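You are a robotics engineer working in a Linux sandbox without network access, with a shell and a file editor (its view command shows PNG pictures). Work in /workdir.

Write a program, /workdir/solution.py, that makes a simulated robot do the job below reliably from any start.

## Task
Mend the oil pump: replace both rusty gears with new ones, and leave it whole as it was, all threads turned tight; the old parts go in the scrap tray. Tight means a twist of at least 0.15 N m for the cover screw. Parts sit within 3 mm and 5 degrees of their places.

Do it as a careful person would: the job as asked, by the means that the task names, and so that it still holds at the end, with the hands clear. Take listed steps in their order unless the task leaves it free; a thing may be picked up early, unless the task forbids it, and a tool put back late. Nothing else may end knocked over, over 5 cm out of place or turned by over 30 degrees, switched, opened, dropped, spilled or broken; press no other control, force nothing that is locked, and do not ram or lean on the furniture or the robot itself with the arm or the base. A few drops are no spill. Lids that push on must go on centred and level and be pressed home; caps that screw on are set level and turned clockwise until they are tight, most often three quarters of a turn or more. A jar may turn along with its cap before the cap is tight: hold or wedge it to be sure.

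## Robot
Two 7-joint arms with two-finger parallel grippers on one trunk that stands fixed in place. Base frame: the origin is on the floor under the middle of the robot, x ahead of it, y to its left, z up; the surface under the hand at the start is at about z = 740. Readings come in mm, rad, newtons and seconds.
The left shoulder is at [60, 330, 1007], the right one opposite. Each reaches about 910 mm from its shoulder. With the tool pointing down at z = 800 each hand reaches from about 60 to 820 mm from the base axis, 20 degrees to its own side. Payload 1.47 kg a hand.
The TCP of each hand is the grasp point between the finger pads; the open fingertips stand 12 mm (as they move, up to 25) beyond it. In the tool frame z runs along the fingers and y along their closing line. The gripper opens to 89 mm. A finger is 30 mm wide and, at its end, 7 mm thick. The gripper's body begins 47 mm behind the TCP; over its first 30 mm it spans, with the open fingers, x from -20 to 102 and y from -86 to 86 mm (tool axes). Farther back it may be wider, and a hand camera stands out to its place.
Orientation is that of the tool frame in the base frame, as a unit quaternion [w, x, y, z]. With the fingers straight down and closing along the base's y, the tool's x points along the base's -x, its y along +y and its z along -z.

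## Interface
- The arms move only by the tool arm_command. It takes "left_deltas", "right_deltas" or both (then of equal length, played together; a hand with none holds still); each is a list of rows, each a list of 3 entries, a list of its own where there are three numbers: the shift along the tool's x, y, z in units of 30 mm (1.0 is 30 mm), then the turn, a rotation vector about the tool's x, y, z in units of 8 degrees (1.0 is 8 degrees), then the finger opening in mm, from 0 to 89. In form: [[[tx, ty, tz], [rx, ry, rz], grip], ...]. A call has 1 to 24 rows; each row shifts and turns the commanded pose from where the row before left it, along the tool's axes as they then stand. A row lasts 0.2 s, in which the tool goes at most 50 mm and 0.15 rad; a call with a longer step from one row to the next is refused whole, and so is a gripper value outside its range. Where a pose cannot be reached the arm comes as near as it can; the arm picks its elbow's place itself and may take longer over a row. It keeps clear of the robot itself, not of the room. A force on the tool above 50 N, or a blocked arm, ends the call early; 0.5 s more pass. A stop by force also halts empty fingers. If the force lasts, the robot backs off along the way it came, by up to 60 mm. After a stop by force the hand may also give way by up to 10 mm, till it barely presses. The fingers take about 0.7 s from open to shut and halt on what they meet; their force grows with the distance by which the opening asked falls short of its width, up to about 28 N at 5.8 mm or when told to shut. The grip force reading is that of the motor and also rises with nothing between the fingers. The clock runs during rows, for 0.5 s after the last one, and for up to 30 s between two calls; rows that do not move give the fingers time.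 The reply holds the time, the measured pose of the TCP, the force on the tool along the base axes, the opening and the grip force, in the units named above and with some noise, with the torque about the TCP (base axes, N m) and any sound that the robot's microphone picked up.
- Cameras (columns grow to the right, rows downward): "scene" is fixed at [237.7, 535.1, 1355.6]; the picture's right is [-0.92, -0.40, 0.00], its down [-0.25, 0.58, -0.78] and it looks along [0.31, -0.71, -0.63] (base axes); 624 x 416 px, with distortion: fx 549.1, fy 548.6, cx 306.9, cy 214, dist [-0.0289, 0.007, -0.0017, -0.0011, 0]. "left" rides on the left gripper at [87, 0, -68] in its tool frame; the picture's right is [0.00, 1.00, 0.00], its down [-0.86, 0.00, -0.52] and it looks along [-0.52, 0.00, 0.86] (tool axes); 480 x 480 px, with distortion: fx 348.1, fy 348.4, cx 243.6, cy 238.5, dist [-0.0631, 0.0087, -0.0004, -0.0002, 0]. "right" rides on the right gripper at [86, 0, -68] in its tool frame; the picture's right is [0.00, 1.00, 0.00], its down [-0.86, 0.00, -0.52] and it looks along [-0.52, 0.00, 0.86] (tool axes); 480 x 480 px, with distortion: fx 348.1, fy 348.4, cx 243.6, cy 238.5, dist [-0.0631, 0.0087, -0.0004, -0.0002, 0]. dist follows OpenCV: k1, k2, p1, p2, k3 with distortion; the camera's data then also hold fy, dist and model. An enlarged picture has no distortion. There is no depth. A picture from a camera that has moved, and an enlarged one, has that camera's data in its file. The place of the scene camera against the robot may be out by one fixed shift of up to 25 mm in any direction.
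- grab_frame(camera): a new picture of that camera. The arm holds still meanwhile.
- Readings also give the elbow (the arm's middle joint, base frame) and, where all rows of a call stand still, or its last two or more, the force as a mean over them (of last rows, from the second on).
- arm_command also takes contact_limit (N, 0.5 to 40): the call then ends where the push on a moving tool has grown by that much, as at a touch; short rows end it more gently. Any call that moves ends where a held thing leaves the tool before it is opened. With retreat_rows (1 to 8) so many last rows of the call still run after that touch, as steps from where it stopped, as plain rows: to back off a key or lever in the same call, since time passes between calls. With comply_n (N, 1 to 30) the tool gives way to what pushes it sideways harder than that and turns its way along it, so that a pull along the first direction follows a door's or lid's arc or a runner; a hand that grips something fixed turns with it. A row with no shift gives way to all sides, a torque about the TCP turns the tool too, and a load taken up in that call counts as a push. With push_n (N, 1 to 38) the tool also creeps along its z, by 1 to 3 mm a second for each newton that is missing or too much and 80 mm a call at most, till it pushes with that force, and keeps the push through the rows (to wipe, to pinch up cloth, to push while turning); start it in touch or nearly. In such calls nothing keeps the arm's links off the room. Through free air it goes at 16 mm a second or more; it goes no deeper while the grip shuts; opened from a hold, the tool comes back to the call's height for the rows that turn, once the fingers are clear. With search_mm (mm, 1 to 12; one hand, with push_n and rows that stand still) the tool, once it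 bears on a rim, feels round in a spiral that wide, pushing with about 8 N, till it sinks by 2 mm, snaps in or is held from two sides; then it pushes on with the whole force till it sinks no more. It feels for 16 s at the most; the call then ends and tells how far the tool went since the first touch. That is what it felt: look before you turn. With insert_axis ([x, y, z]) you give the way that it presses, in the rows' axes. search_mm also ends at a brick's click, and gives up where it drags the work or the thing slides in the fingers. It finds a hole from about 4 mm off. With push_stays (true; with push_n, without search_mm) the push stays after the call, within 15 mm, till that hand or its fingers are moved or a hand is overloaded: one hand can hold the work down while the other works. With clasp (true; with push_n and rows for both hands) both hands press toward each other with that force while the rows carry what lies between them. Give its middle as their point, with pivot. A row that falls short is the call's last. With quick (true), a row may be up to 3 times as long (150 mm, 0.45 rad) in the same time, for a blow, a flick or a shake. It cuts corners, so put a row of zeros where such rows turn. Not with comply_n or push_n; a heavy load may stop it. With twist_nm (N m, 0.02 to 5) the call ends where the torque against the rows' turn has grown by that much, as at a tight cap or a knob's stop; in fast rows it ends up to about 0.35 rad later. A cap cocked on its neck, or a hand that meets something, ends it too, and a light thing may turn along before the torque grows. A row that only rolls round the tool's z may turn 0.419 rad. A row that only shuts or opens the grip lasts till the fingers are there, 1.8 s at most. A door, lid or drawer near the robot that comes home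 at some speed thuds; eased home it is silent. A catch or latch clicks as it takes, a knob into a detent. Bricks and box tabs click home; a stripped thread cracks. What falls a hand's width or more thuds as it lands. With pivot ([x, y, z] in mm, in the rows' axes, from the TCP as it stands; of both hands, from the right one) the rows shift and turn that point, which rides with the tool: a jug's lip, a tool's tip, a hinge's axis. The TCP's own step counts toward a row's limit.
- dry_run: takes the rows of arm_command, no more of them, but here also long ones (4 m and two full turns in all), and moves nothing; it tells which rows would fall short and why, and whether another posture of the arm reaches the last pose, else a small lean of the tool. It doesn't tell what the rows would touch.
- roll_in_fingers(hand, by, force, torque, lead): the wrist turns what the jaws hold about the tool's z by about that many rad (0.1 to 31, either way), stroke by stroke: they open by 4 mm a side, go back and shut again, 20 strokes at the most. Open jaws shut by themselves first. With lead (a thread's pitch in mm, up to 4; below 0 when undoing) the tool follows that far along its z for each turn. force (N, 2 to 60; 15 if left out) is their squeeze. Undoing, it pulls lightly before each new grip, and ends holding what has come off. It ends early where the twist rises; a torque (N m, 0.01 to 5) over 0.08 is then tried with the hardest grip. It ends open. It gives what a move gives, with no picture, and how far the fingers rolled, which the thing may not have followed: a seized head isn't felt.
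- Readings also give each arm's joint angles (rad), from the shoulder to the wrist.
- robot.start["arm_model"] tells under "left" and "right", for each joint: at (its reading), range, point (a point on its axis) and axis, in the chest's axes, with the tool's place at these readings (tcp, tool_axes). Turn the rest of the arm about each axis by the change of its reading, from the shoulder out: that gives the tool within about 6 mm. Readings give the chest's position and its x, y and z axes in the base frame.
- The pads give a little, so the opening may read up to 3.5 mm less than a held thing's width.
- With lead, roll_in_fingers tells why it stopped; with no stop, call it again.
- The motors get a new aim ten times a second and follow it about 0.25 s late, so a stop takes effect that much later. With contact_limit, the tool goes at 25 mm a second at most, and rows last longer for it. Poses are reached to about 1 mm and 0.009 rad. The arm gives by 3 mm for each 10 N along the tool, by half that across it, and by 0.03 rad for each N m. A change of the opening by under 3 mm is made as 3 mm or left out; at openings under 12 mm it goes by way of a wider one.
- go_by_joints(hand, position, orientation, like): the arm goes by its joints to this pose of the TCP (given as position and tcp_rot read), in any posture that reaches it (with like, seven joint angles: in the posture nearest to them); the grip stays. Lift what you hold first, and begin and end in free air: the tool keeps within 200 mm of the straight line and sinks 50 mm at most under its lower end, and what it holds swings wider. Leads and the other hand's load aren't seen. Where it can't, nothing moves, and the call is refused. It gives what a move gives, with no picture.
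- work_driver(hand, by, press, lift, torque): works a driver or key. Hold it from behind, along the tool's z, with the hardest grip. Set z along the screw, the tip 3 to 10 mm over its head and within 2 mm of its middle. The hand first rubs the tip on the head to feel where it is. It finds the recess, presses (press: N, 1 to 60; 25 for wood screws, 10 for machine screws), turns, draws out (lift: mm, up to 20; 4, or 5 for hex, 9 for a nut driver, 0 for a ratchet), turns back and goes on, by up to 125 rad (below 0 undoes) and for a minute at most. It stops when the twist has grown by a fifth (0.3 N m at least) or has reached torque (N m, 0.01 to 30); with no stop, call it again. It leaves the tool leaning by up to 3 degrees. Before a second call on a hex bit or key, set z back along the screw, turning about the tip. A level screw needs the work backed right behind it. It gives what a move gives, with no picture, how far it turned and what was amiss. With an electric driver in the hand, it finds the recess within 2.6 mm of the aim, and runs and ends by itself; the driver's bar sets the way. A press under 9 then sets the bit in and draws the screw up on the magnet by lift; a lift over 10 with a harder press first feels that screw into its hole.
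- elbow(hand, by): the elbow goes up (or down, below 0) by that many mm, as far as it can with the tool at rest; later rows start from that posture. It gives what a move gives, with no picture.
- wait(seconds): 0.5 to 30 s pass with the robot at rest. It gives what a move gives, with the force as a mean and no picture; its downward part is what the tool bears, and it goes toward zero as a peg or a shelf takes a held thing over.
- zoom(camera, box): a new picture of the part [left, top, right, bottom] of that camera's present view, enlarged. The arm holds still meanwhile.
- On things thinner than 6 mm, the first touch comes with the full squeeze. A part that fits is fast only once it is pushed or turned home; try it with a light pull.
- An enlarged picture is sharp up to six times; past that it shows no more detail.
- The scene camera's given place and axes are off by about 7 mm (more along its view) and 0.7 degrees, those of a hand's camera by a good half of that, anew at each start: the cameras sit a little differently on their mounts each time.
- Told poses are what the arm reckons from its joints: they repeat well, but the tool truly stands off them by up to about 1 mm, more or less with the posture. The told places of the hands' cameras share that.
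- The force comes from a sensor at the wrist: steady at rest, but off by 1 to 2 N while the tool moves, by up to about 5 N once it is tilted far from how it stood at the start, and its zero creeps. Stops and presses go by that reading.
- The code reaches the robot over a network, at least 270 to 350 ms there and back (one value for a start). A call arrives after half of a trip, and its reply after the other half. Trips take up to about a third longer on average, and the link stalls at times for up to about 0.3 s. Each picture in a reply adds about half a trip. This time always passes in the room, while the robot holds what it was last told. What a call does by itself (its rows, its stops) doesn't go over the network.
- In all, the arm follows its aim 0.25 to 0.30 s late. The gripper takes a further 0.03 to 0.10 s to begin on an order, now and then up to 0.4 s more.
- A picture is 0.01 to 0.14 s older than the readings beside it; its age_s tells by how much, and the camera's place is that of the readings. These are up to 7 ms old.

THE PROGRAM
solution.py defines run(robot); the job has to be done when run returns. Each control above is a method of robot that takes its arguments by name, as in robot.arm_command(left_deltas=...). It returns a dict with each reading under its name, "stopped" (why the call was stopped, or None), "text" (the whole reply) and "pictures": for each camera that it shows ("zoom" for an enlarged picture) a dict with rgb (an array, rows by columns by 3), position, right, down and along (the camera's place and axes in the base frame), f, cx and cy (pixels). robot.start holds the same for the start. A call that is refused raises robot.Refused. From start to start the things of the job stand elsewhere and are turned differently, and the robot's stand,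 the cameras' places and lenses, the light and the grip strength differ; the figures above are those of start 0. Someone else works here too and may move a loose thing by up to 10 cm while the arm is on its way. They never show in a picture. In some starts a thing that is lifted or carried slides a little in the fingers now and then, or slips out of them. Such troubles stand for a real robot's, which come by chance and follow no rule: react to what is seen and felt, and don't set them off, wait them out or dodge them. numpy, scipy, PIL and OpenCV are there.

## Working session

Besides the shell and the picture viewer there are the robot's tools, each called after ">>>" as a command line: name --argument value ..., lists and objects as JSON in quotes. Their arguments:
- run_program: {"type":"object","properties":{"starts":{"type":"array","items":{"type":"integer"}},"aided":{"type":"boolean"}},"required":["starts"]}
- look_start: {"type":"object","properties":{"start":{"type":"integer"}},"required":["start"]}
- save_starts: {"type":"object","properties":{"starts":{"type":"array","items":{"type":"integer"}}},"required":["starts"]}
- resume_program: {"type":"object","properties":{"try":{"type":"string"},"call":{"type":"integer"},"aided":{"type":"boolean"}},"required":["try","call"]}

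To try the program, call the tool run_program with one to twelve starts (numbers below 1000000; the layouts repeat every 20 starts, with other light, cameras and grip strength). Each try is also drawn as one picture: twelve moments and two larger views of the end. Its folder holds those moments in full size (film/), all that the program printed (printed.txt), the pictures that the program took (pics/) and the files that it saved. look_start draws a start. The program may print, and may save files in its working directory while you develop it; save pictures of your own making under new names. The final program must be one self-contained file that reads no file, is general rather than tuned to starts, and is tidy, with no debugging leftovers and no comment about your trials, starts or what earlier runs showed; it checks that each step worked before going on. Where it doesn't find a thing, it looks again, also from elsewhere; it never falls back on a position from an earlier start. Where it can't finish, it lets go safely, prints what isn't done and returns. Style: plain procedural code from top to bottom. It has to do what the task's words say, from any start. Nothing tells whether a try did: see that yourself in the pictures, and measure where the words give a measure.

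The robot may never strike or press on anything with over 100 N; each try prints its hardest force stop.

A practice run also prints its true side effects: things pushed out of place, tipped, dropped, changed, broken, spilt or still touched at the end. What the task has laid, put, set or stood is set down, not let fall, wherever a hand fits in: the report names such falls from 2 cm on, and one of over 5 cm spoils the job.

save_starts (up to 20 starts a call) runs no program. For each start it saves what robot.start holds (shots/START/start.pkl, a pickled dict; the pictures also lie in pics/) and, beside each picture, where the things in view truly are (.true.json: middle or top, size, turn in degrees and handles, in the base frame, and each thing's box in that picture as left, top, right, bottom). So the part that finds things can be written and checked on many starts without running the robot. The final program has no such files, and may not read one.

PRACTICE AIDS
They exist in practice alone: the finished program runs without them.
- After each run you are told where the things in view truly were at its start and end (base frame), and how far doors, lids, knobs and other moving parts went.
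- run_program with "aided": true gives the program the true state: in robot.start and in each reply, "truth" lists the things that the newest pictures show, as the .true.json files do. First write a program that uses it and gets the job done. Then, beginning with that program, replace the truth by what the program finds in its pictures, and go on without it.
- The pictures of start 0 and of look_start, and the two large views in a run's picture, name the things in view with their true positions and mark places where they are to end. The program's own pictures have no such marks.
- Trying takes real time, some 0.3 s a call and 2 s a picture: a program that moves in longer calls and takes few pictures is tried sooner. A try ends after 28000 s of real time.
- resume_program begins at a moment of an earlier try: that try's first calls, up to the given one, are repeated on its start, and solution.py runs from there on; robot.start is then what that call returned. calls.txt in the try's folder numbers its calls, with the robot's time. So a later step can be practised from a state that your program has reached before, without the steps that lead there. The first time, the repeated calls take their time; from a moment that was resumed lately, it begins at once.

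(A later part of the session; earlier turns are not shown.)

```bash
cd /workdir && cat src/g_job.py; cat dev/build.py
```

```text
# ---------------------------------------------------------------- the job

OLD_GEARS = {-1: 'old gear 1', 1: 'old gear 2'}
NEW_GEARS = ('new gear 1', 'new gear 2')
STROKE, TIGHT = 240, 0.3


def begin(robot):
    start = robot.start
    things.clear()
    fitted.clear()
    state.update(robot=robot, reply=start, at_rest=True, hand='left', opening=89, held=None, width=0, astray=set(), searches=0,
                 corrections={hand: np.zeros(6) for hand in HANDS}, overview=[])
    state['mounts'] = {hand: relative(tool(hand), (start['pictures'][hand]['position'], axes_of(start['pictures'][hand])))
                       for hand in HANDS}
    state['lenses'] = {hand: lens_of(start['pictures'][hand]) for hand in HANDS}
    state['first looks'] = [picture_from(hand, start['pictures'][hand]) for hand in HANDS]


def find_pump():
    """The cameras do not agree well yet, so each picture is matched by itself."""
    pictures = state['first looks']
    if state['tries']:
        use(HANDS[state['tries'] % 2])
        outward = OUTWARD[state['hand']]
        travel(rolled_pose(state['hand'], np.array([330 + 30 * state['tries'], 40 * state['tries'] * outward, 1090]), 30 * outward), 89)
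        pictures = [look()]
    guesses = [discover('pump', [picture], (500, 0)) for picture in pictures]
    guesses = [pose for share, pose in guesses if share > 0.55]
    if not guesses:
        raise Mishap('the pump is not to be seen')
    pose = max(guesses, key=lambda pose: sum(match(PUMP_SHUT, [pose], [picture], 25, 2.5)[0] for picture in pictures))
    fitted.update(SEATS)
    fitted.update({name: flat_pose(side * SEAT_SPAN, 0, GEAR_SEAT, 0) for side, name in OLD_GEARS.items()})
    place_pump((at_height(pose[0], TABLE), pose[1]))
    state['worker'] = max(HANDS, key=lambda hand: arm_state(hand, hand_pose(pose[0], 0))[0])
    if not state['tries']:
        state.update(hand=state['worker'], opening=89)


def calibrate(worker):
    """Measures how a hand's camera really sits, from views of the pump with the wrist rolled differently."""
    hand = state['worker'] if worker else next(hand for hand in HANDS if hand != state['worker'])
    use(hand)
    state['corrections'][hand] = np.zeros(6)
    middle, pictures = pump_point(0, 50), []
    for back, height, roll, half in ((40, 240, 50, 95), (0, 165, 290, 110), (0, 165, 170, 110), (0, 165, 50, 110)):
        pose = rolled_pose(hand, at_height(middle, TABLE + height + 12 * state['tries']) - [back, 0, 0], roll * OUTWARD[hand])
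        travel(within_reach(hand, pose, 18), 89)
        pictures.append(look(around(middle, half)))
    share, correction, pose = camera_error(PUMP_SHUT, things['pump'], pictures)
    if share < 0.5:
        raise Mishap(f'the views of the pump by the {hand} camera do not agree')
    state['corrections'][hand] = correction
    place_pump(pose)
    view_bench()


def view_bench():
    """Two pictures from high up of the side of the bench that lies before the hand in use."""
    hand = state['hand']
    aside = (130 if hand == 'left' else -200) * (1, 0.3, 1.6)[state['tries'] // 2 % 3]
    for back in (0, 150):
        pose = rolled_pose(hand, at_height(things['pump'][0] + [-back, aside, 0], TABLE + 350), 25 * OUTWARD[hand])
        travel(within_reach(hand, pose, 25), 89)
        state['overview'].append(look())


def find_things():
    if state['tries']:
        use(HANDS[state['tries'] % 2])
        view_bench()
    for name in ('tray', 'gear block', 'key block', 'leaflet'):
        if name not in things:
            pictures = [apart_from(picture, things) for picture in state['overview']]
            share, pose = discover(name, pictures, things['pump'][0] - [120, 0, 0])
            if share > (0.55 if name == 'leaflet' else 0.42):
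                things[name] = at_height(pose[0], TABLE), pose[1]
    if 'key block' in things and 'key' not in things and not match_key(showing(state['overview'], things['key block'][0] + 85 * UP)):
        del things['key block']
    needed = ('tray', 'key') + ('gear block', 'leaflet') * (state['tries'] < 2)
    missing = [name for name in needed if name not in things]
    if missing:
        raise Mishap(f"the {' and the '.join(missing)} cannot be seen")
    state['key yaw'] = yaw_of(things['key'])


def find_new_gear(name):
    if state['tries']:
        use(HANDS[state['tries'] % 2])
        view_bench()
    pictures = [apart_from(picture, things, 4) for picture in state['overview'][-4:]]
    grid = ground(things['pump'][0] + [-40, -60, 22], 260 + 25 * state['tries'], 2)
    for point in likely_places(pictures, metal_cue, grid, 18, 4):
        if inspect(name, point, 16):
            return
    raise Mishap(f'the {name} is not to be seen')


def stand_new_gear(name):
    stand(name, [state['worker']])


def socket_turn(top, picture):
    """The direction of the corners of a screw's socket, from the dark and light round its far rim."""
    ring = np.c_[circle(3.1, corners=120), np.full(120, -0.6)]
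    shade = np.log(sample(picture['image'], to_pixels(picture, top + ring[:, None]))[:, 0].mean(1) + 0.02)
    away = at_height(top - picture['camera'][0], 0)
    weights = (ring @ away / length(away) + 1).clip(0)
    darkness = ndimage.uniform_filter1d(shade, 20, mode='wrap') - shade
    return np.degrees(np.angle(weights * darkness @ (ring[:, 0] + 1j * ring[:, 1]) ** 6)) / 6


def sight_screw(side, roll):
    """Measures the key and a screw from just above; gives how far the screw is out and the tool's pose with the key in it."""
    if state['held'] == 'key' and (length(state['hold'][0][:2]) > 2.5 or not 60 < state['hold'][0][2] < 82):
        stow_key()
    fetch('key', [state['worker']])
    home = pump_point(side * SCREW_SPAN, HEAD_TOP)
    rotation = rolled_pose(state['hand'], home, roll)[1]
    travel((home + 29 * UP - rotation @ state['hold'][0], rotation))
    whole = look(np.vstack([around(home, 35), corners_of(KEY, compose(tool(), state['hold']))]))
    close = look(around(home + 14 * UP, 20))
    measure_hold(whole, close)
    measure_pump(whole)
    home = pump_point(side * SCREW_SPAN, HEAD_TOP)
    share, head = max((settle(HEAD, flat_pose(*home + rise * UP, 0), [past_load(close)], (1.5, 1, 0.6, 0.4), (0.15, 0.15, 1, 5))
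                       for rise in range(0, 15, 2)), key=lambda result: result[0])
    if share < 0.5:
        raise Mishap('the head of the screw is not to be seen')
    rotation = turn('z', wrap(socket_turn(head[0], close) - heading(rotation @ state['hold'][1][:, 0]), 60)) @ rotation
    return head[0][2] - home[2], (head[0] - SOCKET_DEPTH * UP - rotation @ state['hold'][0], rotation)


def twist_felt():
    """The torque with which the screw resists a clockwise turn."""
    return float(reading('wrist_torque')[2]) - state['torque zero']


def set_key_in(goal):
    """Aims a little toward the shoulder, since the arm gives outward when it presses."""
    state['torque zero'] = float(reading('wrist_torque')[2])
    inward = SHOULDERS[state['hand']][:2] - goal[0][:2]
    press_home(nudged(goal, 0.3 * inward / length(inward)), 1.8, 8, 8)
    state['seat'] = tool()[0][2]


def unwind():
    """Turns the tool until the key is slack in the socket."""
    for _ in range(8):
        if abs(twist_felt()) > 0.06:
            play(roll_rows(1.5 * np.sign(twist_felt()) + 22 * twist_felt()))


def next_bite(stroke):
    """After a stroke, draws the key out, turns it back and sets it in again; tells whether it went to the due depth."""
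    unwind()
    shortfall = 0.3 * (4 - reading('ft_force')[2])
    play([row((0, 0, -10)), row()] + roll_rows(-stroke) + [row(), row(), row((0, 0, 4)), row((0, 0, 3.6 + shortfall))]
         + wriggle_rows(2.4, 10))
    state['seat'] += PITCH * stroke / 360
    return tool()[0][2] < state['seat'] + 1.5


def draw_key_out():
    """A key that sticks in the socket is worked loose, not torn out."""
    height = tool()[0][2] + 15
    for _ in range(8):
        unwind()
        if not move(raised(tool(), height - tool()[0][2]), contact_limit=12):
            return
        if reading('ft_force')[2] < -5:
            play([row((0, 0, 2))] + roll_rows(6) + roll_rows(-6))
    raise Mishap('the key sticks in the screw')


def undo_screw(side):
    """Turns a screw out and leaves it standing in the cover.

    A screw that has only just caught in its thread will not turn back, so the last stroke begins with a short turn inward."""
    turned_through = False
    for _ in range(10):
        rise, goal = sight_screw(side, 75)
        if turned_through and rise > THREAD_LENGTH - 1.3:
            return
        set_key_in(goal)
        degrees = 60 * round((THREAD_LENGTH - rise) / PITCH * 6 - 1)
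        strokes = [min(STROKE, degrees - done) for done in range(0, degrees, STROKE)]
        turned_through = (all(not play(roll_rows(stroke), twist_nm=0.5) and next_bite(stroke) for stroke in strokes)
                          and not play(roll_rows(-30) + [row()]) and not play(roll_rows(30 + STROKE), twist_nm=0.5))
        draw_key_out()
    raise Mishap('the screw does not come out')


def snug():
    """Turns on in small steps; tells whether the twist got high enough before the wrist's end."""
    for _ in range(30):
        if twist_felt() < TIGHT and arm_state(state['hand'], tool())[1] > 15:
            play(roll_rows(-3 - 20 * (TIGHT - twist_felt())))
    return twist_felt() >= TIGHT


def tighten_screw(side):
    """Runs a screw in until its twist is well above the least asked, and sees that its head is down."""
    tight = False
    for _ in range(8):
        rise, goal = sight_screw(side, 300)
        if tight and rise > 2:
            undo_screw(side)
            raise Mishap('the screw binds before it is home')
        if tight:
            return
        set_key_in(goal)
        for _ in range(13):
            if play(roll_rows(-STROKE, 12), twist_nm=0.12) or twist_felt() > 0.12:
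                tight = snug()
                break
            if not next_bite(-STROKE):
                break
        draw_key_out()
    raise Mishap('the screw does not go down')


def take_key():
    fetch('key', [state['worker']])


def stow_key():
    take_key()
    if not (put_key_in([state['key yaw']]) or put_key_in([state['key yaw'] + 180])):
        raise Mishap('there is no room to put the key back')


def lay_aside(name):
    fetch(name, [state['worker']])
    set_down([state['worker']])


def take_cover_off():
    if state['tries'] in (2, 4) and 'cover' in fitted:
        for side in SIDES:
            undo_screw(side)
    lay_aside('cover')


def seated_gear(picture, side):
    """The share of edges met, and the pose in the pump's frame, of the gear in one of the seats."""
    poses = [compose(things['pump'], flat_pose(side * SEAT_SPAN, 0, GEAR_SEAT, yaw)) for yaw in range(0, 36, 4)]
    share, pose = match(GEAR_SEATED, poses, [picture], 1, 0.5, (0.5, 0.5, 5, 3))
    return share, relative(things['pump'], pose)


def note_old_gears():
    """Looks how the old gears mesh, so that the new ones can be set the same way."""
    yaw = yaw_of(things['pump'])
    travel(easiest([state['hand']], [hand_pose(pump_point(0, 130), yaw + half) for half in (0, 180)], 40)[1], 40)
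    picture = look(around(pump_point(0, HOUSING_TOP), 55))
    measure_pump(picture)
    share, pose = seated_gear(picture, -1)
    if share < 0.3:
        raise Mishap('the old gears are not to be seen')
    state['mesh'] = yaw_of(pose)


def scrap(name):
    if in_tray(name):
        return
    fetch(name, reaching(things['tray'][0]) or HANDS)

    def goal():
        spots = [placed(things['tray'], [x, y, 4]) for x, y in mirrored((25, 18))]
        poses = [standing_at(spot, hand_pose(spot, yaw)[1]) for spot in spots for yaw in range(0, 360, 30)]
        choice = easiest([state['hand']], poses, state['release'], ['tray'])
        if not choice:
            raise Mishap('there is no room in the tray')
        return choice[1]

    planned, tray = goal(), things['tray']
    travel(raised(planned, 45))
    picture = look()
    measure_hold(picture)
    confirm('tray', picture)
    spot = placed(things['tray'], at_height(local(tray, compose(planned, state['hold'])[0]), 4))
    rest_on(standing_at(spot, planned[1]))


def put_in(name, seats, hover):
    """Sets the held part into the pump at the handiest of these seats and checks that it sits."""
    def goal(seat):
        return holding_at(compose(things['pump'], seat))

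    roll = arm_state(state['hand'], tool())[1]
    seat = min(seats, key=lambda seat: abs(wrap(yaw_of(goal(seat)) - yaw_of(things['pump']), 180))
               + abs(arm_state(state['hand'], goal(seat))[1] - roll) / 100)
    travel(raised(goal(seat), hover))
    picture = look(around(pump_point(0, HOUSING_TOP + 15), 62))
    measure_hold(picture)
    measure_pump(picture)
    press_home(goal(seat), 3.5, 8, 8 if kind_of(name) == 'gear' else 2)
    let_go()
    fitted[name] = seat
    move(raised(tool(), 45), 20)
    picture = look(around(pump_point(0, HOUSING_TOP + 10), 58))
    measure_pump(picture)
    body = GEAR_SEATED if kind_of(name) == 'gear' else BODIES[name]
    share, pose = settle(body, things[name], [picture], (4, 2.5, 1.5, 0.8, 0.5), (0.7, 0.7, 5, 3, 1, 1))
    if share < 0.3 or not sits(relative(things['pump'], pose), seat):
        del fitted[name]
        state['astray'].add(name)
        raise Mishap(f'the {name} does not sit as it should')
    fitted[name] = relative(things['pump'], pose)


def fit_gear(name):
    """The second gear is set with its teeth in the gaps of the first."""
    others = [fitted[other] for other in NEW_GEARS if other != name and other in fitted]
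    side = -np.sign(others[0][0][0]) if others else -1
    phase = 18 - yaw_of(others[0]) if others else state['mesh']
    seats = [flat_pose(side * SEAT_SPAN, 0, GEAR_SEAT, phase + 36 * tooth) for tooth in range(10)]
    if name not in fitted or not sits(fitted[name], flat_pose(np.sign(fitted[name][0][0]) * SEAT_SPAN, 0, GEAR_SEAT, 0)):
        fetch(name, reaching(pump_point(side * SEAT_SPAN, 0)))
        put_in(name, seats, 42)


def fit_lid(name):
    if name not in fitted:
        fetch(name, [state['worker']])
        put_in(name, [SEATS[name]], 30)


def attempt(step, *arguments):
    """Runs a step until it has worked; before each try it finds whatever has gone astray."""
    state['failed'] = []
    for tries in range(9):
        state['tries'] = tries
        try:
            if state['astray']:
                find_strays()
            step(*arguments)
            return True
        except (Mishap, state['robot'].Refused) as mishap:
            print(f'Setback: {mishap}.')
    return False


def clear_hands():
    empty_hand()
    park()


def run(robot):
    begin(robot)
    steps = [('find the pump', find_pump),
             ("check the helping hand's camera", calibrate, False),
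             ("check the working hand's camera", calibrate, True),
             ('find the tray and the key', find_things)]
    for name in NEW_GEARS:
        steps += [(f'find {name}', find_new_gear, name)]
    for name in NEW_GEARS:
        steps += [(f'stand {name} upright', stand_new_gear, name)]
    steps += [('take the key', take_key),
              ('undo the first screw', undo_screw, -1),
              ('undo the second screw', undo_screw, 1),
              ('put the key back', stow_key),
              ('take the cover off', take_cover_off),
              ('take the wear plate off', lay_aside, 'plate'),
              ('look at the old gears', note_old_gears),
              ('put the first old gear in the tray', scrap, OLD_GEARS[-1]),
              ('put the second old gear in the tray', scrap, OLD_GEARS[1]),
              ('fit the first new gear', fit_gear, NEW_GEARS[0]),
              ('fit the second new gear', fit_gear, NEW_GEARS[1]),
              ('fit the wear plate', fit_lid, 'plate'),
              ('fit the cover', fit_lid, 'cover'),
              ('take the key again', take_key),
              ('tighten the first screw', tighten_screw, -1),
              ('tighten the second screw', tighten_screw, 1),
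              ('put the key away', stow_key)]
    undone, stuck = [], False
    for title, step, *arguments in steps:
        if stuck or not attempt(step, *arguments):
            undone.append(title)
            only_scrap_lost = step is scrap and state['astray'] == set(arguments)
            stuck = stuck or not only_scrap_lost
            state['astray'].clear()
    attempt(clear_hands)
    print('Not done: ' + '; '.join(undone) + '.' if undone else 'The pump is mended.')
"""build.py final | dev [resume=path/ck.pkl] [stop=N] [halt=0] [patch=code]"""
import sys, glob, base64, zlib
src = ''.join(open(f).read() for f in sorted(glob.glob('/workdir/src/*.py')))
if sys.argv[1] == 'dev':
    o = dict(a.split('=', 1) for a in sys.argv[2:])
    cfg = 'HALT_ON_FAIL = %s\n' % o.get('halt', '1')
    if 'resume' in o: cfg += 'RESUME = %r\n' % base64.b64encode(zlib.compress(open(o['resume'], 'rb').read())).decode()
    if 'inject' in o: cfg += 'INJECT = %s\n' % o['inject']
    if 'fake' in o: cfg += "FAKE = {8: ['key', 'key block'], 15: ['tray'], 20: ['cover'], 24: ['key block']}\n"
    if 'seed' in o: cfg += 'SEED = %s\n' % o['seed']
    if 'near' in o: cfg += 'NEAR = %s\n' % o['near']
    if 'stop' in o: cfg += 'STOP_AFTER = %s\n' % o['stop']
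    src += open('/workdir/dev/wrap.py').read().replace('#CONFIG', cfg).replace('#PATCH', o.get('patch', ''))
    if 'exp' in o: src += open(o['exp']).read() + '\ndef _run(robot):\n    begin(robot)\n    state.update(tries=0, failed=[])\n    experiment()\n'
open('/workdir/solution.py', 'w').write(src)
compile(src, 'solution.py', 'exec'); print(len(src.split('\n')), 'lines')
```

```bash
cd /workdir && cat dev/wrap.py; ls runs/039_start98 | tail -60; cat runs/039_start98/printed.txt | tail -5
```

```text
# ================================================================ DEV WRAPPER (not part of the final program)
import pickle as _pk, time as _tm, os as _os, traceback as _tb, base64 as _b64, zlib as _zl
np.set_printoptions(suppress=True, linewidth=220, precision=1)
_D = dict(n=0, pics=0, step=0, t0=_tm.time(), truth=None)
RESUME = None
STOP_AFTER = None
INJECT = 0
FAKE = None
SEED = 0
NEAR = 0.7
#CONFIG


import builtins as _bi
def _log(*a):
    with open('log.txt', 'a') as f: _bi.print('%6.1f #%d' % (state['reply']['time_s'], _D['n']), *a, file=f)


def print(*a):
    _bi.print(*a)
    with open('log.txt', 'a') as f: _bi.print(*a, file=f)


def _ps(p):
    return '%s yaw %.1f tilt %.1f' % (np.round(p[0], 1).tolist(), yaw_of(p), tilt_of(p))


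def _tr(names):
    return [(t['name'], t['centre'], t['yaw'], t['tilt']) for t in _D['truth'] or [] if 'centre' in t and any(n in t['name'] for n in names)]


_call = call
def call(control, **a):
    r = _call(control, **a)
    _D['n'] += 1
    if r.get('truth'): _D['truth'] = r['truth']
    if control in ('arm_command', 'wait', 'elbow'):
        h = state['hand']; rows = a.get(h + '_deltas', [])
        lim = {k: v for k, v in a.items() if not k.endswith('deltas')}
        extra = [l for l in r['text'].split('\n') if not l.startswith(('left_', 'right_', 'chest', 'time_s', 'stopped')) and 'joints allow' not in l]
        with open('moves.txt', 'a') as f:
            f.write('%6.1f #%d %s %s rows %d %s p %s roll %.1f lean %.1f F %s T %s w %.1f gf %.0f j %s bend %.0f | %s | %s\n' % (
                r['time_s'], _D['n'], h, control[:4], len(rows), lim or '', r[h + '_position'], arm_state(h, tool())[1], 180 - tilt_of(tool()),
                r[h + '_ft_force'], r[h + '_wrist_torque'], r[h + '_width'], r[h + '_gripper_force'], np.degrees(r[h + '_joint angles']).round().astype(int).tolist(), wrist_bend(h, tool()), (r['stopped'] or '')[:110], ' '.join(extra)[:200]))
        if any('sound' in l or 'heard' in l for l in extra): _log('   SOUND', ' '.join(extra)[:200])
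        if r['stopped'] and 'as much as was asked' not in r['stopped']: _log('   STOP', r['stopped'][:200])
    return r


def _overlay(p, items):
    im = (p['image'] * 160 * (0.6 + 0.4 * p['open'][..., None])).clip(0, 255).astype(np.uint8)
    im = cv2.resize(im, None, fx=1.5, fy=1.5, interpolation=cv2.INTER_CUBIC)
    for body, pose in items:
        i = seen_edges(body, pose, p['camera'][0])
        a, b = [(to_pixels(p, placed(pose, body['points'][i] + s * body['steps'][i])) + 0.5) * 1.5 - 0.5 for s in (-0.2, 0.2)]
        for q, r in zip(a, b): cv2.line(im, tuple(int(x) for x in q * 16), tuple(int(x) for x in r * 16), (0, 255, 0), 1, cv2.LINE_AA, 4)
    return im[..., ::-1]


def _dump(tag, body, pose, pictures, share):
    for p in pictures[-2:]:
        cv2.imwrite('f%03d_%s_%02d.jpg' % (p.get('id', 0), tag.replace(' ', ''), share * 100), _overlay(p, [(body, pose)]))


_look = look
def look(points=None):
    p = _look(points)
    _D['pics'] += 1; p['id'] = _D['pics']
    _pk.dump(dict(p, image=(p['image'] * 160).round().astype(np.uint8), open=p['open'].astype(np.uint8), truth=_D['truth'], things=dict(things), fitted=dict(fitted),
                  held=state['held'], hold=state.get('hold')), open('p%03d.pkl' % p['id'], 'wb'))
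    return p


def _name(body):
    return next((k for k, v in globals().items() if v is body), '?')


_fit = fit
def fit(body, arrange, spreads, reaches, numbers=None):
    n, s = _fit(body, arrange, spreads, reaches, numbers)
    _D.setdefault('fits', []).append((s, body, *arrange(n), n))
    return n, s


def _spy(name, truths=()):
    f = globals()[name]
    def g(*a, **k):
        outer = _D.get('fits', []); _D['fits'] = []; t = _tm.time()
        try:
            return f(*a, **k)
        finally:
            fits = _D['fits']; _D['fits'] = outer
            if fits:
                s, body, pose, pics, n = max(fits, key=lambda x: x[0]) if name != 'camera_error' else fits[-1]
                _log('  ', name, a[0] if isinstance(a[0], str) else '', _name(body), 'pic', [p.get('id') for p in pics], 'share %.2f' % s, _ps(pose), 'n', np.round(n, 2).tolist() if name in ('measure_hold', 'camera_error') else '',
                     [(round(tilt_of(x[2])), round(float(x[0]), 2)) for x in fits] if name == 'match_resting' and len(fits) > 1 else '', '%.1fs' % (_tm.time() - t))
                if _D['truth']:
                    near = sorted(_tr(['']), key=lambda t: length(np.array(t[1]) - pose[0]))[:2]
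                    _log('        truth', near)
                _dump(_name(body), body, pose, pics, s)
    globals()[name] = g


for _n in ('measure_pump', 'measure_hold', 'measure_loose', 'match_resting', 'match_tumbled', 'match_key', 'discover', 'camera_error', 'seated_gear', 'sight_screw', 'put_in'):
    _spy(_n)


def _trace(name, show):
    if name not in globals(): return
    f = globals()[name]
    def g(*a, **k):
        r = f(*a, **k)
        if show(r, *a): _log('  ', name, show(r, *a))
        return r
    globals()[name] = g


_trace('take', lambda r, name, c: '%s by %s opening %d w %.1f lean %.0f hold %s' % (name, c[0], c[2], state['width'], 180 - tilt_of(c[1]), np.round(state['hold'][0], 1)))
_trace('drag_clear', lambda r, n: n)
_trace('measure_loose', lambda r, n, *a: '%s %s' % (n, r) if not r else '')
_trace('note_place', lambda r, n, p: '%s %s fitted %s' % (n, _ps(things[n]), n in fitted))
_trace('rest_on', lambda r, goal: 'at %s dz %.1f lean %.0f' % (np.round(goal[0]), tool()[0][2] - goal[0][2], 180 - tilt_of(goal)))
_trace('next_bite', lambda r, *a: '%s %s F %s T %.2f' % (r, np.round(tool()[0], 1), reading('ft_force'), twist_felt()))
_trace('sight_screw', lambda r, *a: 'rise %.1f roll %.0f hold %s' % (r[0], arm_state(state['hand'], r[1])[1], np.round(state['hold'][0], 1)))
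_trace('snug', lambda r: '%s T %.2f roll %.0f w %.1f' % (r, twist_felt(), arm_state(state['hand'], tool())[1], reading('width')))
_unwind = unwind
def unwind():
    t, r, w, n = twist_felt(), arm_state(state['hand'], tool())[1], reading('width'), _D['n']; _unwind()
    if n != _D['n']: _log('   unwind from %.2f roll %.1f w %.1f to %.2f roll %.1f calls %d' % (t, r, w, twist_felt(), arm_state(state['hand'], tool())[1], _D['n'] - n))
_press_home = press_home
def press_home(goal, *a):
    n = _D['n']
    try: _press_home(goal, *a)
    finally: _log('   press_home', state['held'], 'calls', _D['n'] - n, 'off', np.round(tool()[0] - goal[0], 1), 'tip', np.round(compose(tool(), state['hold'])[0] - compose(goal, state['hold'])[0], 1), 'lean %.1f' % (180 - tilt_of(goal)), 'F', reading('ft_force'))


import sys as _sys
_play = play
def play(rows, **limits):
    if _D.get('armed') and state['held'] and _sys._getframe(1).f_code.co_name == 'travel' and len(rows) > 3:
        rng = _D.setdefault('rng', np.random.default_rng(int(abs(state['reply']['left_position'][0]) * 10) + SEED))
        pose, ds = tool(), []
        for t, w, g in rows:
            ds.append(length((pose[0] - things['pump'][0])[:2])); pose = compose(pose, (np.array(t) * 30, spin(np.array(w) * 8)))
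        ks = [k for k, d in enumerate(ds) if d < 75 and k > 0]
        k = rng.choice(ks) if ks and rng.random() < NEAR else rng.integers(1, len(rows))
        k = min(k, 18); _D['armed'] = False
        _log('   INJECT', state['held'], 'row', k, 'of', len(rows), 'd %.0f' % ds[k])
        w = state['width'] + 12
        rows = rows[:k] + [[t, r, float(w)] for t, r, g in (rows + [row(), row()])[k:k + 3]] + [row()] * 3
    return _play(rows, **limits)


def _save(tag):
    keep = {k: v for k, v in state.items() if k not in ('robot', 'first looks', 'reply') and (k != 'overview' or _D['step'] < 6)}
    _pk.dump((keep, dict(things), dict(fitted), {k: _D[k] for k in ('n', 'pics', 'step')}), open('ck_%s.pkl' % tag, 'wb'))


class _Halt(BaseException): pass


def _fake(names):
    rng = np.random.default_rng(int(abs(state['robot'].start['left_position'][0]) * 10) + 31 * _D['step'] + SEED)
    for _ in range(100):
        a, r, yaw = rng.uniform(0, 6.28), rng.uniform(40, 100), rng.uniform(-25, 25)
        new = {n: nudged(things[n], [r * np.cos(a), r * np.sin(a), yaw]) for n in names}
        if all(room([(BULKS[kind_of(n)], p)], names) > 20 and reaching(p[0], [state['worker']] if n != 'tray' else HANDS) for n, p in new.items()):
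            things.update(new); _log('   FAKE', names, round(r)); return


_attempt = attempt
def attempt(step, *a):
    if RESUME and _D['step'] < _D['from']:
        _D['step'] += 1
        return True
    if STOP_AFTER is not None and _D['step'] > STOP_AFTER: raise _Halt()
    _save('%02d' % _D['step'])
    _log('== step', _D['step'], step.__name__, a, 'real %.0f' % (_tm.time() - _D['t0']))
    _D['armed'] = INJECT and _D['step'] > 5 and np.random.default_rng(int(abs(state['robot'].start['left_position'][0]) * 10) + 977 * _D['step'] + SEED).random() < INJECT
    if FAKE and _D['step'] in FAKE: _fake(FAKE[_D['step']])
    ok = _attempt(step, *a)
    if not ok and HALT_ON_FAIL: raise _Halt()
    _D['step'] += 1
    return ok


_begin = begin
def begin(robot):
    if not RESUME: return _begin(robot)
    keep, th, ft, d = _pk.loads(_zl.decompress(_b64.b64decode(RESUME)))
    state.update(keep, robot=robot, reply=robot.start); things.update(th); fitted.update(ft)
    _D.update(n=d['n'], pics=d['pics'] + 100); _D['from'] = d['step']
    call('wait', seconds=0.5)
    #PATCH


_run = run
def run(robot):
    try:
        _run(robot)
    except _Halt:
        print('HALT')
    except Exception:
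        print(_tb.format_exc())
    _save('end')
    _log('END real %.0f' % (_tm.time() - _D['t0']))
p051.pkl
p052.pkl
p053.pkl
p054.pkl
p055.pkl
p056.pkl
p057.pkl
p058.pkl
p059.pkl
p060.pkl
p061.pkl
p062.pkl
p063.pkl
p064.pkl
p065.pkl
p066.pkl
p067.pkl
p068.pkl
p069.pkl
p070.pkl
p071.pkl
p072.pkl
p073.pkl
p074.pkl
p075.pkl
p076.pkl
p077.pkl
p078.pkl
p079.pkl
p080.pkl
p081.pkl
p082.pkl
p083.pkl
p084.pkl
p085.pkl
p086.pkl
p087.pkl
p088.pkl
p089.pkl
p090.pkl
p091.pkl
p092.pkl
p093.pkl
p094.pkl
p095.pkl
p096.pkl
p097.pkl
p098.pkl
p099.pkl
p100.pkl
p101.pkl
p102.pkl
p103.pkl
p104.pkl
p105.pkl
p106.pkl
p107.pkl
pics
printed.txt
solution.py
Setback: the key does not go in.
Setback: the key does not go in.
Setback: the key does not go in.
Setback: the key does not go in.
HALT
```

```bash
cd /workdir && ls runs/039_start98/f0{8,9}*.jpg runs/039_start98/f1*.jpg | tail -40; grep -n "key block\|KEY_BLOCK" runs/039_start98/log.txt | cut -c1-220 | head -60
```

```text
runs/039_start98/f083_PUMP_COVERED_61.jpg
runs/039_start98/f084_HEAD_88.jpg
runs/039_start98/f084_KEY_89.jpg
runs/039_start98/f085_KEY_90.jpg
runs/039_start98/f085_KEY_BLOCK_84.jpg
runs/039_start98/f086_KEY_94.jpg
runs/039_start98/f087_KEY_85.jpg
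runs/039_start98/f087_PUMP_COVERED_59.jpg
runs/039_start98/f088_HEAD_92.jpg
runs/039_start98/f088_KEY_85.jpg
runs/039_start98/f089_KEY_82.jpg
runs/039_start98/f089_PUMP_COVERED_64.jpg
runs/039_start98/f090_HEAD_88.jpg
runs/039_start98/f090_KEY_82.jpg
runs/039_start98/f091_KEY_87.jpg
runs/039_start98/f091_PUMP_COVERED_66.jpg
runs/039_start98/f092_HEAD_87.jpg
runs/039_start98/f092_KEY_87.jpg
runs/039_start98/f093_KEY_88.jpg
runs/039_start98/f093_PUMP_COVERED_73.jpg
runs/039_start98/f094_HEAD_91.jpg
runs/039_start98/f094_KEY_88.jpg
runs/039_start98/f095_KEY_89.jpg
runs/039_start98/f095_KEY_BLOCK_14.jpg
runs/039_start98/f100_KEY_89.jpg
runs/039_start98/f100_KEY_BLOCK_50.jpg
runs/039_start98/f101_KEY_88.jpg
runs/039_start98/f101_KEY_BLOCK_48.jpg
runs/039_start98/f102_KEY_87.jpg
runs/039_start98/f102_KEY_BLOCK_48.jpg
runs/039_start98/f103_KEY_89.jpg
runs/039_start98/f103_KEY_BLOCK_50.jpg
runs/039_start98/f104_KEY_88.jpg
runs/039_start98/f104_KEY_BLOCK_48.jpg
runs/039_start98/f105_KEY_88.jpg
runs/039_start98/f105_KEY_BLOCK_48.jpg
runs/039_start98/f106_KEY_88.jpg
runs/039_start98/f106_KEY_BLOCK_50.jpg
runs/039_start98/f107_KEY_88.jpg
runs/039_start98/f107_KEY_BLOCK_48.jpg
15:  85.0 #44    discover key block KEY_IN_BLOCK pic [12] share 0.79 [366.9, -282.2, 737.6] yaw -78.9 tilt 0.0 n   1.0s
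16:  85.0 #44         truth [('key block', [367.0, -283.0, 760.0], -79.0, 0), ('hex key', [367.0, -283.0, 788.0], -79.0, 0)]
20:  85.0 #44         truth [('key block', [367.0, -283.0, 760.0], -79.0, 0), ('hex key', [367.0, -283.0, 788.0], -79.0, 0)]
68: 256.6 #128    FAKE ['key', 'key block'] 68
70: 264.1 #131         truth [('key block', [367.0, -283.0, 760.0], -79.0, 0), ('hex key', [367.0, -283.0, 788.0], -79.0, 0)]
73: 274.4 #137    measure_loose key block KEY_BLOCK pic [34, 35] share 0.24 [337.7, -348.6, 741.0] yaw -80.8 tilt 0.0 n   0.1s
74: 274.4 #137         truth [('key block', [367.0, -283.0, 760.0], -79.0, 0), ('hex key', [367.0, -283.0, 788.0], -79.0, 0)]
75: 274.4 #137    measure_loose key block False
77: 284.4 #143         truth [('key block', [367.0, -283.0, 760.0], -79.0, 0), ('hex key', [367.0, -283.0, 788.0], -79.0, 0)]
79: 298.9 #152         truth [('key block', [367.0, -283.0, 760.0], -79.0, 0), ('hex key', [367.0, -283.0, 788.0], -79.0, 0)]
142: 540.3 #233         truth [('key block', [367.0, -283.0, 760.0], -79.0, 0), ('hex key', [366.0, -282.0, 838.0], -79.0, 1)]
143: 540.3 #233    measure_loose key block KEY_BLOCK pic [51] share 0.87 [367.1, -282.8, 739.5] yaw -78.8 tilt 0.0 n   0.0s
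144: 540.3 #233         truth [('key block', [367.0, -283.0, 760.0], -79.0, 0), ('hex key', [366.0, -282.0, 838.0], -79.0, 1)]
247: 794.9 #373         truth [('key block', [367.0, -282.0, 760.0], -79.0, 0), ('hex key', [367.0, -282.0, 788.0], -78.0, 0)]
279: 938.9 #417         truth [('key block', [367.0, -282.0, 760.0], -79.0, 0), ('hex key', [366.0, -282.0, 837.0], -79.0, 0)]
280: 938.9 #417    measure_loose key block KEY_BLOCK pic [85] share 0.85 [366.8, -282.2, 739.6] yaw -78.8 tilt 0.0 n   0.0s
281: 938.9 #417         truth [('key block', [367.0, -282.0, 760.0], -79.0, 0), ('hex key', [366.0, -282.0, 837.0], -79.0, 0)]
284: 951.0 #423         truth [('key block', [367.0, -282.0, 760.0], -79.0, 0), ('hex key', [367.0, -282.0, 788.0], -78.0, 0)]
330:1096.0 #471    FAKE ['key block'] 97
332:1108.2 #476         truth [('hex key', [416.0, -366.0, 838.0], -78.0, 0), ('key block', [366.0, -282.0, 760.0], -79.0, 0)]
333:1108.2 #476    measure_loose key block KEY_BLOCK pic [95] share 0.15 [410.7, -366.9, 740.4] yaw -84.8 tilt 0.0 n   0.0s
334:1108.2 #476         truth [('hex key', [416.0, -366.0, 838.0], -78.0, 0), ('key block', [366.0, -282.0, 760.0], -79.0, 0)]
335:1108.2 #476    measure_loose key block False
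336:Setback: the key block is no longer where it was.
338:1135.5 #493         truth [('key block', [366.0, -282.0, 760.0], -79.0, 0), ('hex key', [365.0, -271.0, 838.0], -79.0, 0)]
339:1135.5 #493    measure_loose key block KEY_BLOCK pic [100] share 0.50 [364.4, -271.0, 739.5] yaw -79.0 tilt 0.0 n   0.0s
340:1135.5 #493         truth [('key block', [366.0, -282.0, 760.0], -79.0, 0), ('hex key', [365.0, -271.0, 838.0], -79.0, 0)]
344:1189.1 #525         truth [('key block', [366.0, -282.0, 760.0], -79.0, 0), ('hex key', [365.0, -271.0, 838.0], -79.0, 0)]
345:1189.1 #525    measure_loose key block KEY_BLOCK pic [101] share 0.48 [364.7, -270.9, 739.4] yaw -79.1 tilt 0.0 n   0.0s
346:1189.1 #525         truth [('key block', [366.0, -282.0, 760.0], -79.0, 0), ('hex key', [365.0, -271.0, 838.0], -79.0, 0)]
350:1243.2 #557         truth [('key block', [367.0, -282.0, 760.0], -79.0, 0), ('hex key', [365.0, -271.0, 838.0], -79.0, 0)]
351:1243.2 #557    measure_loose key block KEY_BLOCK pic [102] share 0.48 [364.9, -270.9, 739.4] yaw -79.1 tilt 0.0 n   0.0s
352:1243.2 #557         truth [('key block', [367.0, -282.0, 760.0], -79.0, 0), ('hex key', [365.0, -271.0, 838.0], -79.0, 0)]
356:1296.7 #589         truth [('key block', [367.0, -282.0, 760.0], -79.0, 0), ('hex key', [364.0, -271.0, 837.0], -79.0, 0)]
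357:1296.7 #589    measure_loose key block KEY_BLOCK pic [103] share 0.51 [364.6, -271.1, 739.7] yaw -78.9 tilt 0.0 n   0.0s
358:1296.7 #589         truth [('key block', [367.0, -282.0, 760.0], -79.0, 0), ('hex key', [364.0, -271.0, 837.0], -79.0, 0)]
362:1350.2 #621         truth [('key block', [367.0, -282.0, 760.0], -79.0, 0), ('hex key', [365.0, -271.0, 839.0], -79.0, 0)]
363:1350.2 #621    measure_loose key block KEY_BLOCK pic [104] share 0.49 [365.1, -271.2, 739.4] yaw -79.1 tilt 0.0 n   0.0s
364:1350.2 #621         truth [('key block', [367.0, -282.0, 760.0], -79.0, 0), ('hex key', [365.0, -271.0, 839.0], -79.0, 0)]
368:1404.1 #653         truth [('key block', [367.0, -282.0, 760.0], -79.0, 0), ('hex key', [365.0, -271.0, 837.0], -79.0, 0)]
369:1404.1 #653    measure_loose key block KEY_BLOCK pic [105] share 0.48 [365.1, -270.5, 739.4] yaw -79.1 tilt 0.0 n   0.0s
370:1404.1 #653         truth [('key block', [367.0, -282.0, 760.0], -79.0, 0), ('hex key', [365.0, -271.0, 837.0], -79.0, 0)]
374:1457.7 #685         truth [('key block', [367.0, -282.0, 760.0], -79.0, 0), ('hex key', [364.0, -271.0, 837.0], -79.0, 0)]
375:1457.7 #685    measure_loose key block KEY_BLOCK pic [106] share 0.50 [365.0, -270.6, 739.5] yaw -79.3 tilt 0.0 n   0.0s
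376:1457.7 #685         truth [('key block', [367.0, -282.0, 760.0], -79.0, 0), ('hex key', [364.0, -271.0, 837.0], -79.0, 0)]
380:1511.3 #717         truth [('key block', [367.0, -282.0, 760.0], -79.0, 0), ('hex key', [365.0, -271.0, 838.0], -78.0, 0)]
381:1511.3 #717    measure_loose key block KEY_BLOCK pic [107] share 0.49 [365.3, -270.4, 739.3] yaw -79.5 tilt 0.0 n   0.0s
382:1511.3 #717         truth [('key block', [367.0, -282.0, 760.0], -79.0, 0), ('hex key', [365.0, -271.0, 838.0], -78.0, 0)]
```

```bash
cd /workdir && sed -n '/^1135.5/,/^1189.1/p' runs/039_start98/moves.txt | cut -c1-230 | head -40; grep -A6 "step 24" runs/039_start98/log.txt | cut -c1-300
```

```text
1135.5 #492 right wait rows 0 {'seconds': 0.5} p [364.7, -271.5, 869.2] roll 90.4 lean 0.2 F [0.5, -0.1, -0.5] T [-0.02, 0.07, -0.02] w 15.6 gf 28 j [17, -23, -7, 157, -4, 47, 92] bend 46 |  | 
1137.4 #494 right arm_ rows 1  p [364.6, -271.8, 865.9] roll 90.7 lean 0.3 F [0.5, 0.1, -0.4] T [-0.06, 0.07, 0.0] w 15.6 gf 28 j [17, -23, -7, 157, -3, 45, 92] bend 45 |  | 
1139.8 #495 right arm_ rows 22 {'contact_limit': 4} p [364.8, -271.4, 853.2] roll 90.7 lean 0.4 F [0.4, -0.2, 0.2] T [-0.03, 0.07, -0.01] w 15.6 gf 28 j [17, -21, -7, 158, -3, 43, 92] bend 42 | stopped in row 7 (right hand): the f
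1142.3 #496 right arm_ rows 8  p [365.0, -271.7, 853.2] roll 90.6 lean 0.4 F [1.5, 0.0, 2.2] T [0.02, 0.03, -0.01] w 15.6 gf 28 j [17, -21, -7, 158, -3, 42, 92] bend 42 |  | 
1143.8 #497 right arm_ rows 17 {'contact_limit': 4} p [364.4, -271.7, 853.2] roll 90.6 lean 0.3 F [0.5, -0.5, 0.8] T [0.0, 0.12, -0.01] w 15.6 gf 28 j [17, -21, -7, 158, -3, 43, 92] bend 42 | stopped in row 3 (right hand): the for
1145.0 #498 right arm_ rows 1  p [366.2, -270.6, 857.3] roll 90.4 lean 0.2 F [0.2, -0.1, -0.7] T [0.0, 0.01, -0.02] w 15.6 gf 28 j [17, -21, -6, 157, -3, 44, 92] bend 43 |  | 
1146.6 #499 right arm_ rows 19 {'contact_limit': 4} p [366.5, -270.7, 853.1] roll 90.4 lean 0.2 F [0.6, -0.1, 0.1] T [-0.04, 0.08, -0.01] w 15.6 gf 28 j [17, -20, -6, 158, -3, 43, 92] bend 42 | stopped in row 4 (right hand): the f
1149.2 #500 right arm_ rows 8  p [366.0, -270.8, 853.1] roll 90.3 lean 0.1 F [1.0, 0.5, 2.3] T [0.03, 0.03, -0.01] w 15.6 gf 28 j [16, -21, -6, 158, -3, 43, 92] bend 42 |  | 
1150.7 #501 right arm_ rows 17 {'contact_limit': 4} p [366.1, -270.9, 853.3] roll 90.2 lean 0.3 F [0.3, -0.2, 0.7] T [-0.05, 0.1, -0.01] w 15.6 gf 28 j [16, -20, -6, 158, -3, 43, 92] bend 42 | stopped in row 3 (right hand): the fo
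1151.9 #502 right arm_ rows 1  p [365.3, -270.5, 857.3] roll 90.4 lean 0.3 F [0.7, 0.0, -0.7] T [-0.03, 0.09, -0.01] w 15.6 gf 27 j [16, -21, -6, 158, -3, 43, 92] bend 43 |  | 
1153.6 #503 right arm_ rows 19 {'contact_limit': 4} p [365.2, -269.8, 853.3] roll 90.2 lean 0.3 F [0.4, 0.0, -0.5] T [-0.04, 0.05, -0.01] w 15.6 gf 28 j [16, -21, -6, 158, -3, 42, 92] bend 42 | stopped in row 4 (right hand): the f
1156.2 #504 right arm_ rows 8  p [365.7, -269.5, 853.3] roll 90.6 lean 0.1 F [1.4, 0.2, 2.4] T [-0.03, 0.02, -0.01] w 15.6 gf 28 j [16, -21, -5, 158, -2, 43, 91] bend 42 |  | 
1157.6 #505 right arm_ rows 17 {'contact_limit': 4} p [365.1, -269.6, 853.3] roll 90.6 lean 0.1 F [0.7, 0.2, 0.6] T [-0.05, 0.06, -0.01] w 15.6 gf 28 j [16, -21, -5, 158, -2, 43, 91] bend 42 | stopped in row 2 (right hand): the fo
1158.7 #506 right arm_ rows 1  p [363.2, -270.3, 857.1] roll 90.1 lean 0.1 F [0.7, 0.0, -0.5] T [-0.03, 0.11, -0.01] w 15.6 gf 28 j [16, -21, -5, 158, -2, 44, 92] bend 43 |  | 
1160.5 #507 right arm_ rows 19 {'contact_limit': 4} p [364.3, -270.1, 853.5] roll 90.1 lean 0.1 F [0.5, 0.1, 0.0] T [-0.02, 0.07, 0.0] w 15.6 gf 28 j [16, -21, -5, 158, -2, 43, 92] bend 42 | stopped in row 4 (right hand): the forc
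1163.0 #508 right arm_ rows 8  p [363.9, -270.2, 853.1] roll 90.2 lean 0.5 F [1.3, 0.5, 2.5] T [-0.01, 0.05, -0.01] w 15.6 gf 28 j [15, -21, -5, 158, -2, 42, 91] bend 42 |  | 
1164.5 #509 right arm_ rows 17 {'contact_limit': 4} p [363.6, -270.2, 853.1] roll 90.2 lean 0.3 F [0.3, -0.2, 1.3] T [-0.07, 0.14, -0.01] w 15.6 gf 28 j [15, -21, -4, 158, -2, 43, 91] bend 42 | stopped in row 3 (right hand): the f
1165.6 #510 right arm_ rows 1  p [362.9, -271.3, 857.2] roll 90.4 lean 0.4 F [0.5, 0.2, -0.6] T [-0.06, 0.07, -0.01] w 15.6 gf 28 j [15, -22, -4, 158, -2, 43, 91] bend 43 |  | 
1167.2 #511 right arm_ rows 19 {'contact_limit': 4} p [363.0, -270.8, 853.5] roll 90.3 lean 0.4 F [0.5, -0.2, 0.5] T [-0.03, 0.08, -0.01] w 15.6 gf 27 j [15, -21, -4, 158, -2, 43, 91] bend 42 | stopped in row 4 (right hand): the f
1169.7 #512 right arm_ rows 8  p [363.2, -270.6, 853.5] roll 90.1 lean 0.0 F [1.2, 0.0, 2.4] T [0.02, 0.01, -0.01] w 15.6 gf 28 j [14, -21, -4, 158, -2, 43, 91] bend 42 |  | 
1171.2 #513 right arm_ rows 18 {'contact_limit': 4} p [362.7, -270.9, 853.5] roll 90.3 lean 0.1 F [0.4, -0.4, 0.9] T [0.01, 0.15, -0.01] w 15.6 gf 28 j [14, -21, -4, 158, -2, 43, 91] bend 43 | stopped in row 3 (right hand): the fo
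1172.3 #514 right arm_ rows 1  p [363.8, -272.8, 857.0] roll 90.7 lean 0.1 F [0.6, -0.2, -0.7] T [-0.01, 0.08, -0.01] w 15.6 gf 29 j [14, -22, -4, 158, -2, 44, 91] bend 43 |  | 
1174.0 #515 right arm_ rows 19 {'contact_limit': 4} p [364.5, -272.8, 853.3] roll 90.7 lean 0.2 F [0.4, 0.1, 0.1] T [-0.03, 0.07, -0.01] w 15.6 gf 28 j [14, -21, -4, 158, -2, 43, 91] bend 42 | stopped in row 4 (right hand): the fo
1176.5 #516 right arm_ rows 8  p [364.3, -272.8, 853.2] roll 90.8 lean 0.5 F [1.2, 0.1, 2.6] T [-0.02, 0.07, -0.01] w 15.6 gf 28 j [14, -21, -3, 158, -1, 42, 90] bend 42 |  | 
1177.8 #517 right arm_ rows 17 {'contact_limit': 4} p [364.1, -272.9, 853.3] roll 91.0 lean 0.3 F [0.4, -0.4, 1.1] T [-0.03, 0.12, -0.01] w 15.6 gf 28 j [14, -21, -3, 158, -1, 43, 90] bend 42 | stopped in row 3 (right hand): the f
1179.0 #518 right arm_ rows 1  p [364.5, -271.8, 857.2] roll 90.6 lean 0.4 F [0.9, -0.3, -0.6] T [0.01, 0.14, -0.01] w 15.6 gf 27 j [14, -21, -3, 158, -2, 44, 91] bend 44 |  | 
1180.7 #519 right arm_ rows 19 {'contact_limit': 4} p [365.4, -271.6, 853.1] roll 90.6 lean 0.3 F [0.6, -0.2, -0.2] T [0.0, 0.08, -0.01] w 15.6 gf 28 j [14, -21, -3, 158, -2, 43, 91] bend 43 | stopped in row 4 (right hand): the fo
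1183.2 #520 right arm_ rows 8  p [365.5, -271.9, 853.0] roll 90.6 lean 0.1 F [1.2, 0.0, 1.9] T [0.01, 0.01, -0.01] w 15.6 gf 28 j [13, -21, -3, 158, -1, 43, 90] bend 42 |  | 
1184.5 #521 right arm_ rows 17 {'contact_limit': 4} p [365.1, -272.0, 853.1] roll 90.6 lean 0.1 F [0.3, -0.6, 1.2] T [0.01, 0.12, -0.01] w 15.6 gf 28 j [13, -21, -3, 158, -1, 43, 90] bend 42 | stopped in row 3 (right hand): the fo
1186.1 #522 right arm_ rows 3  p [364.0, -272.2, 882.9] roll 90.6 lean 0.1 F [0.7, -0.2, -0.6] T [0.01, 0.1, -0.01] w 15.6 gf 28 j [13, -25, -2, 156, -1, 49, 90] bend 49 |  | 
1187.7 #523 right arm_ rows 3  p [365.5, -270.8, 869.7] roll 90.3 lean 0.1 F [0.7, -0.3, -0.4] T [0.02, 0.1, -0.01] w 15.6 gf 28 j [13, -23, -2, 157, -1, 46, 91] bend 46 |  | 
1189.1 #524 right wait rows 0 {'seconds': 0.5} p [365.4, -270.8, 869.6] roll 90.4 lean 0.1 F [0.6, -0.2, -0.4] T [0.0, 0.1, -0.01] w 15.6 gf 28 j [13, -23, -2, 157, -1, 46, 91] bend 46 |  | 
1096.0 #471 == step 24 stow_key () real 2221
1096.0 #471    FAKE ['key block'] 97
1108.2 #476    measure_hold  KEY pic [95] share 0.90 [416.2, -366.3, 795.9] yaw -78.8 tilt 0.0 n [-0.05, -0.04, 0.1, 0.01, 0.01, 0.08]  0.1s
1108.2 #476         truth [('hex key', [416.0, -366.0, 838.0], -78.0, 0), ('key block', [366.0, -282.0, 760.0], -79.0, 0)]
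1108.2 #476    measure_loose key block KEY_BLOCK pic [95] share 0.15 [410.7, -366.9, 740.4] yaw -84.8 tilt 0.0 n   0.0s
1108.2 #476         truth [('hex key', [416.0, -366.0, 838.0], -78.0, 0), ('key block', [366.0, -282.0, 760.0], -79.0, 0)]
1108.2 #476    measure_loose key block False
```

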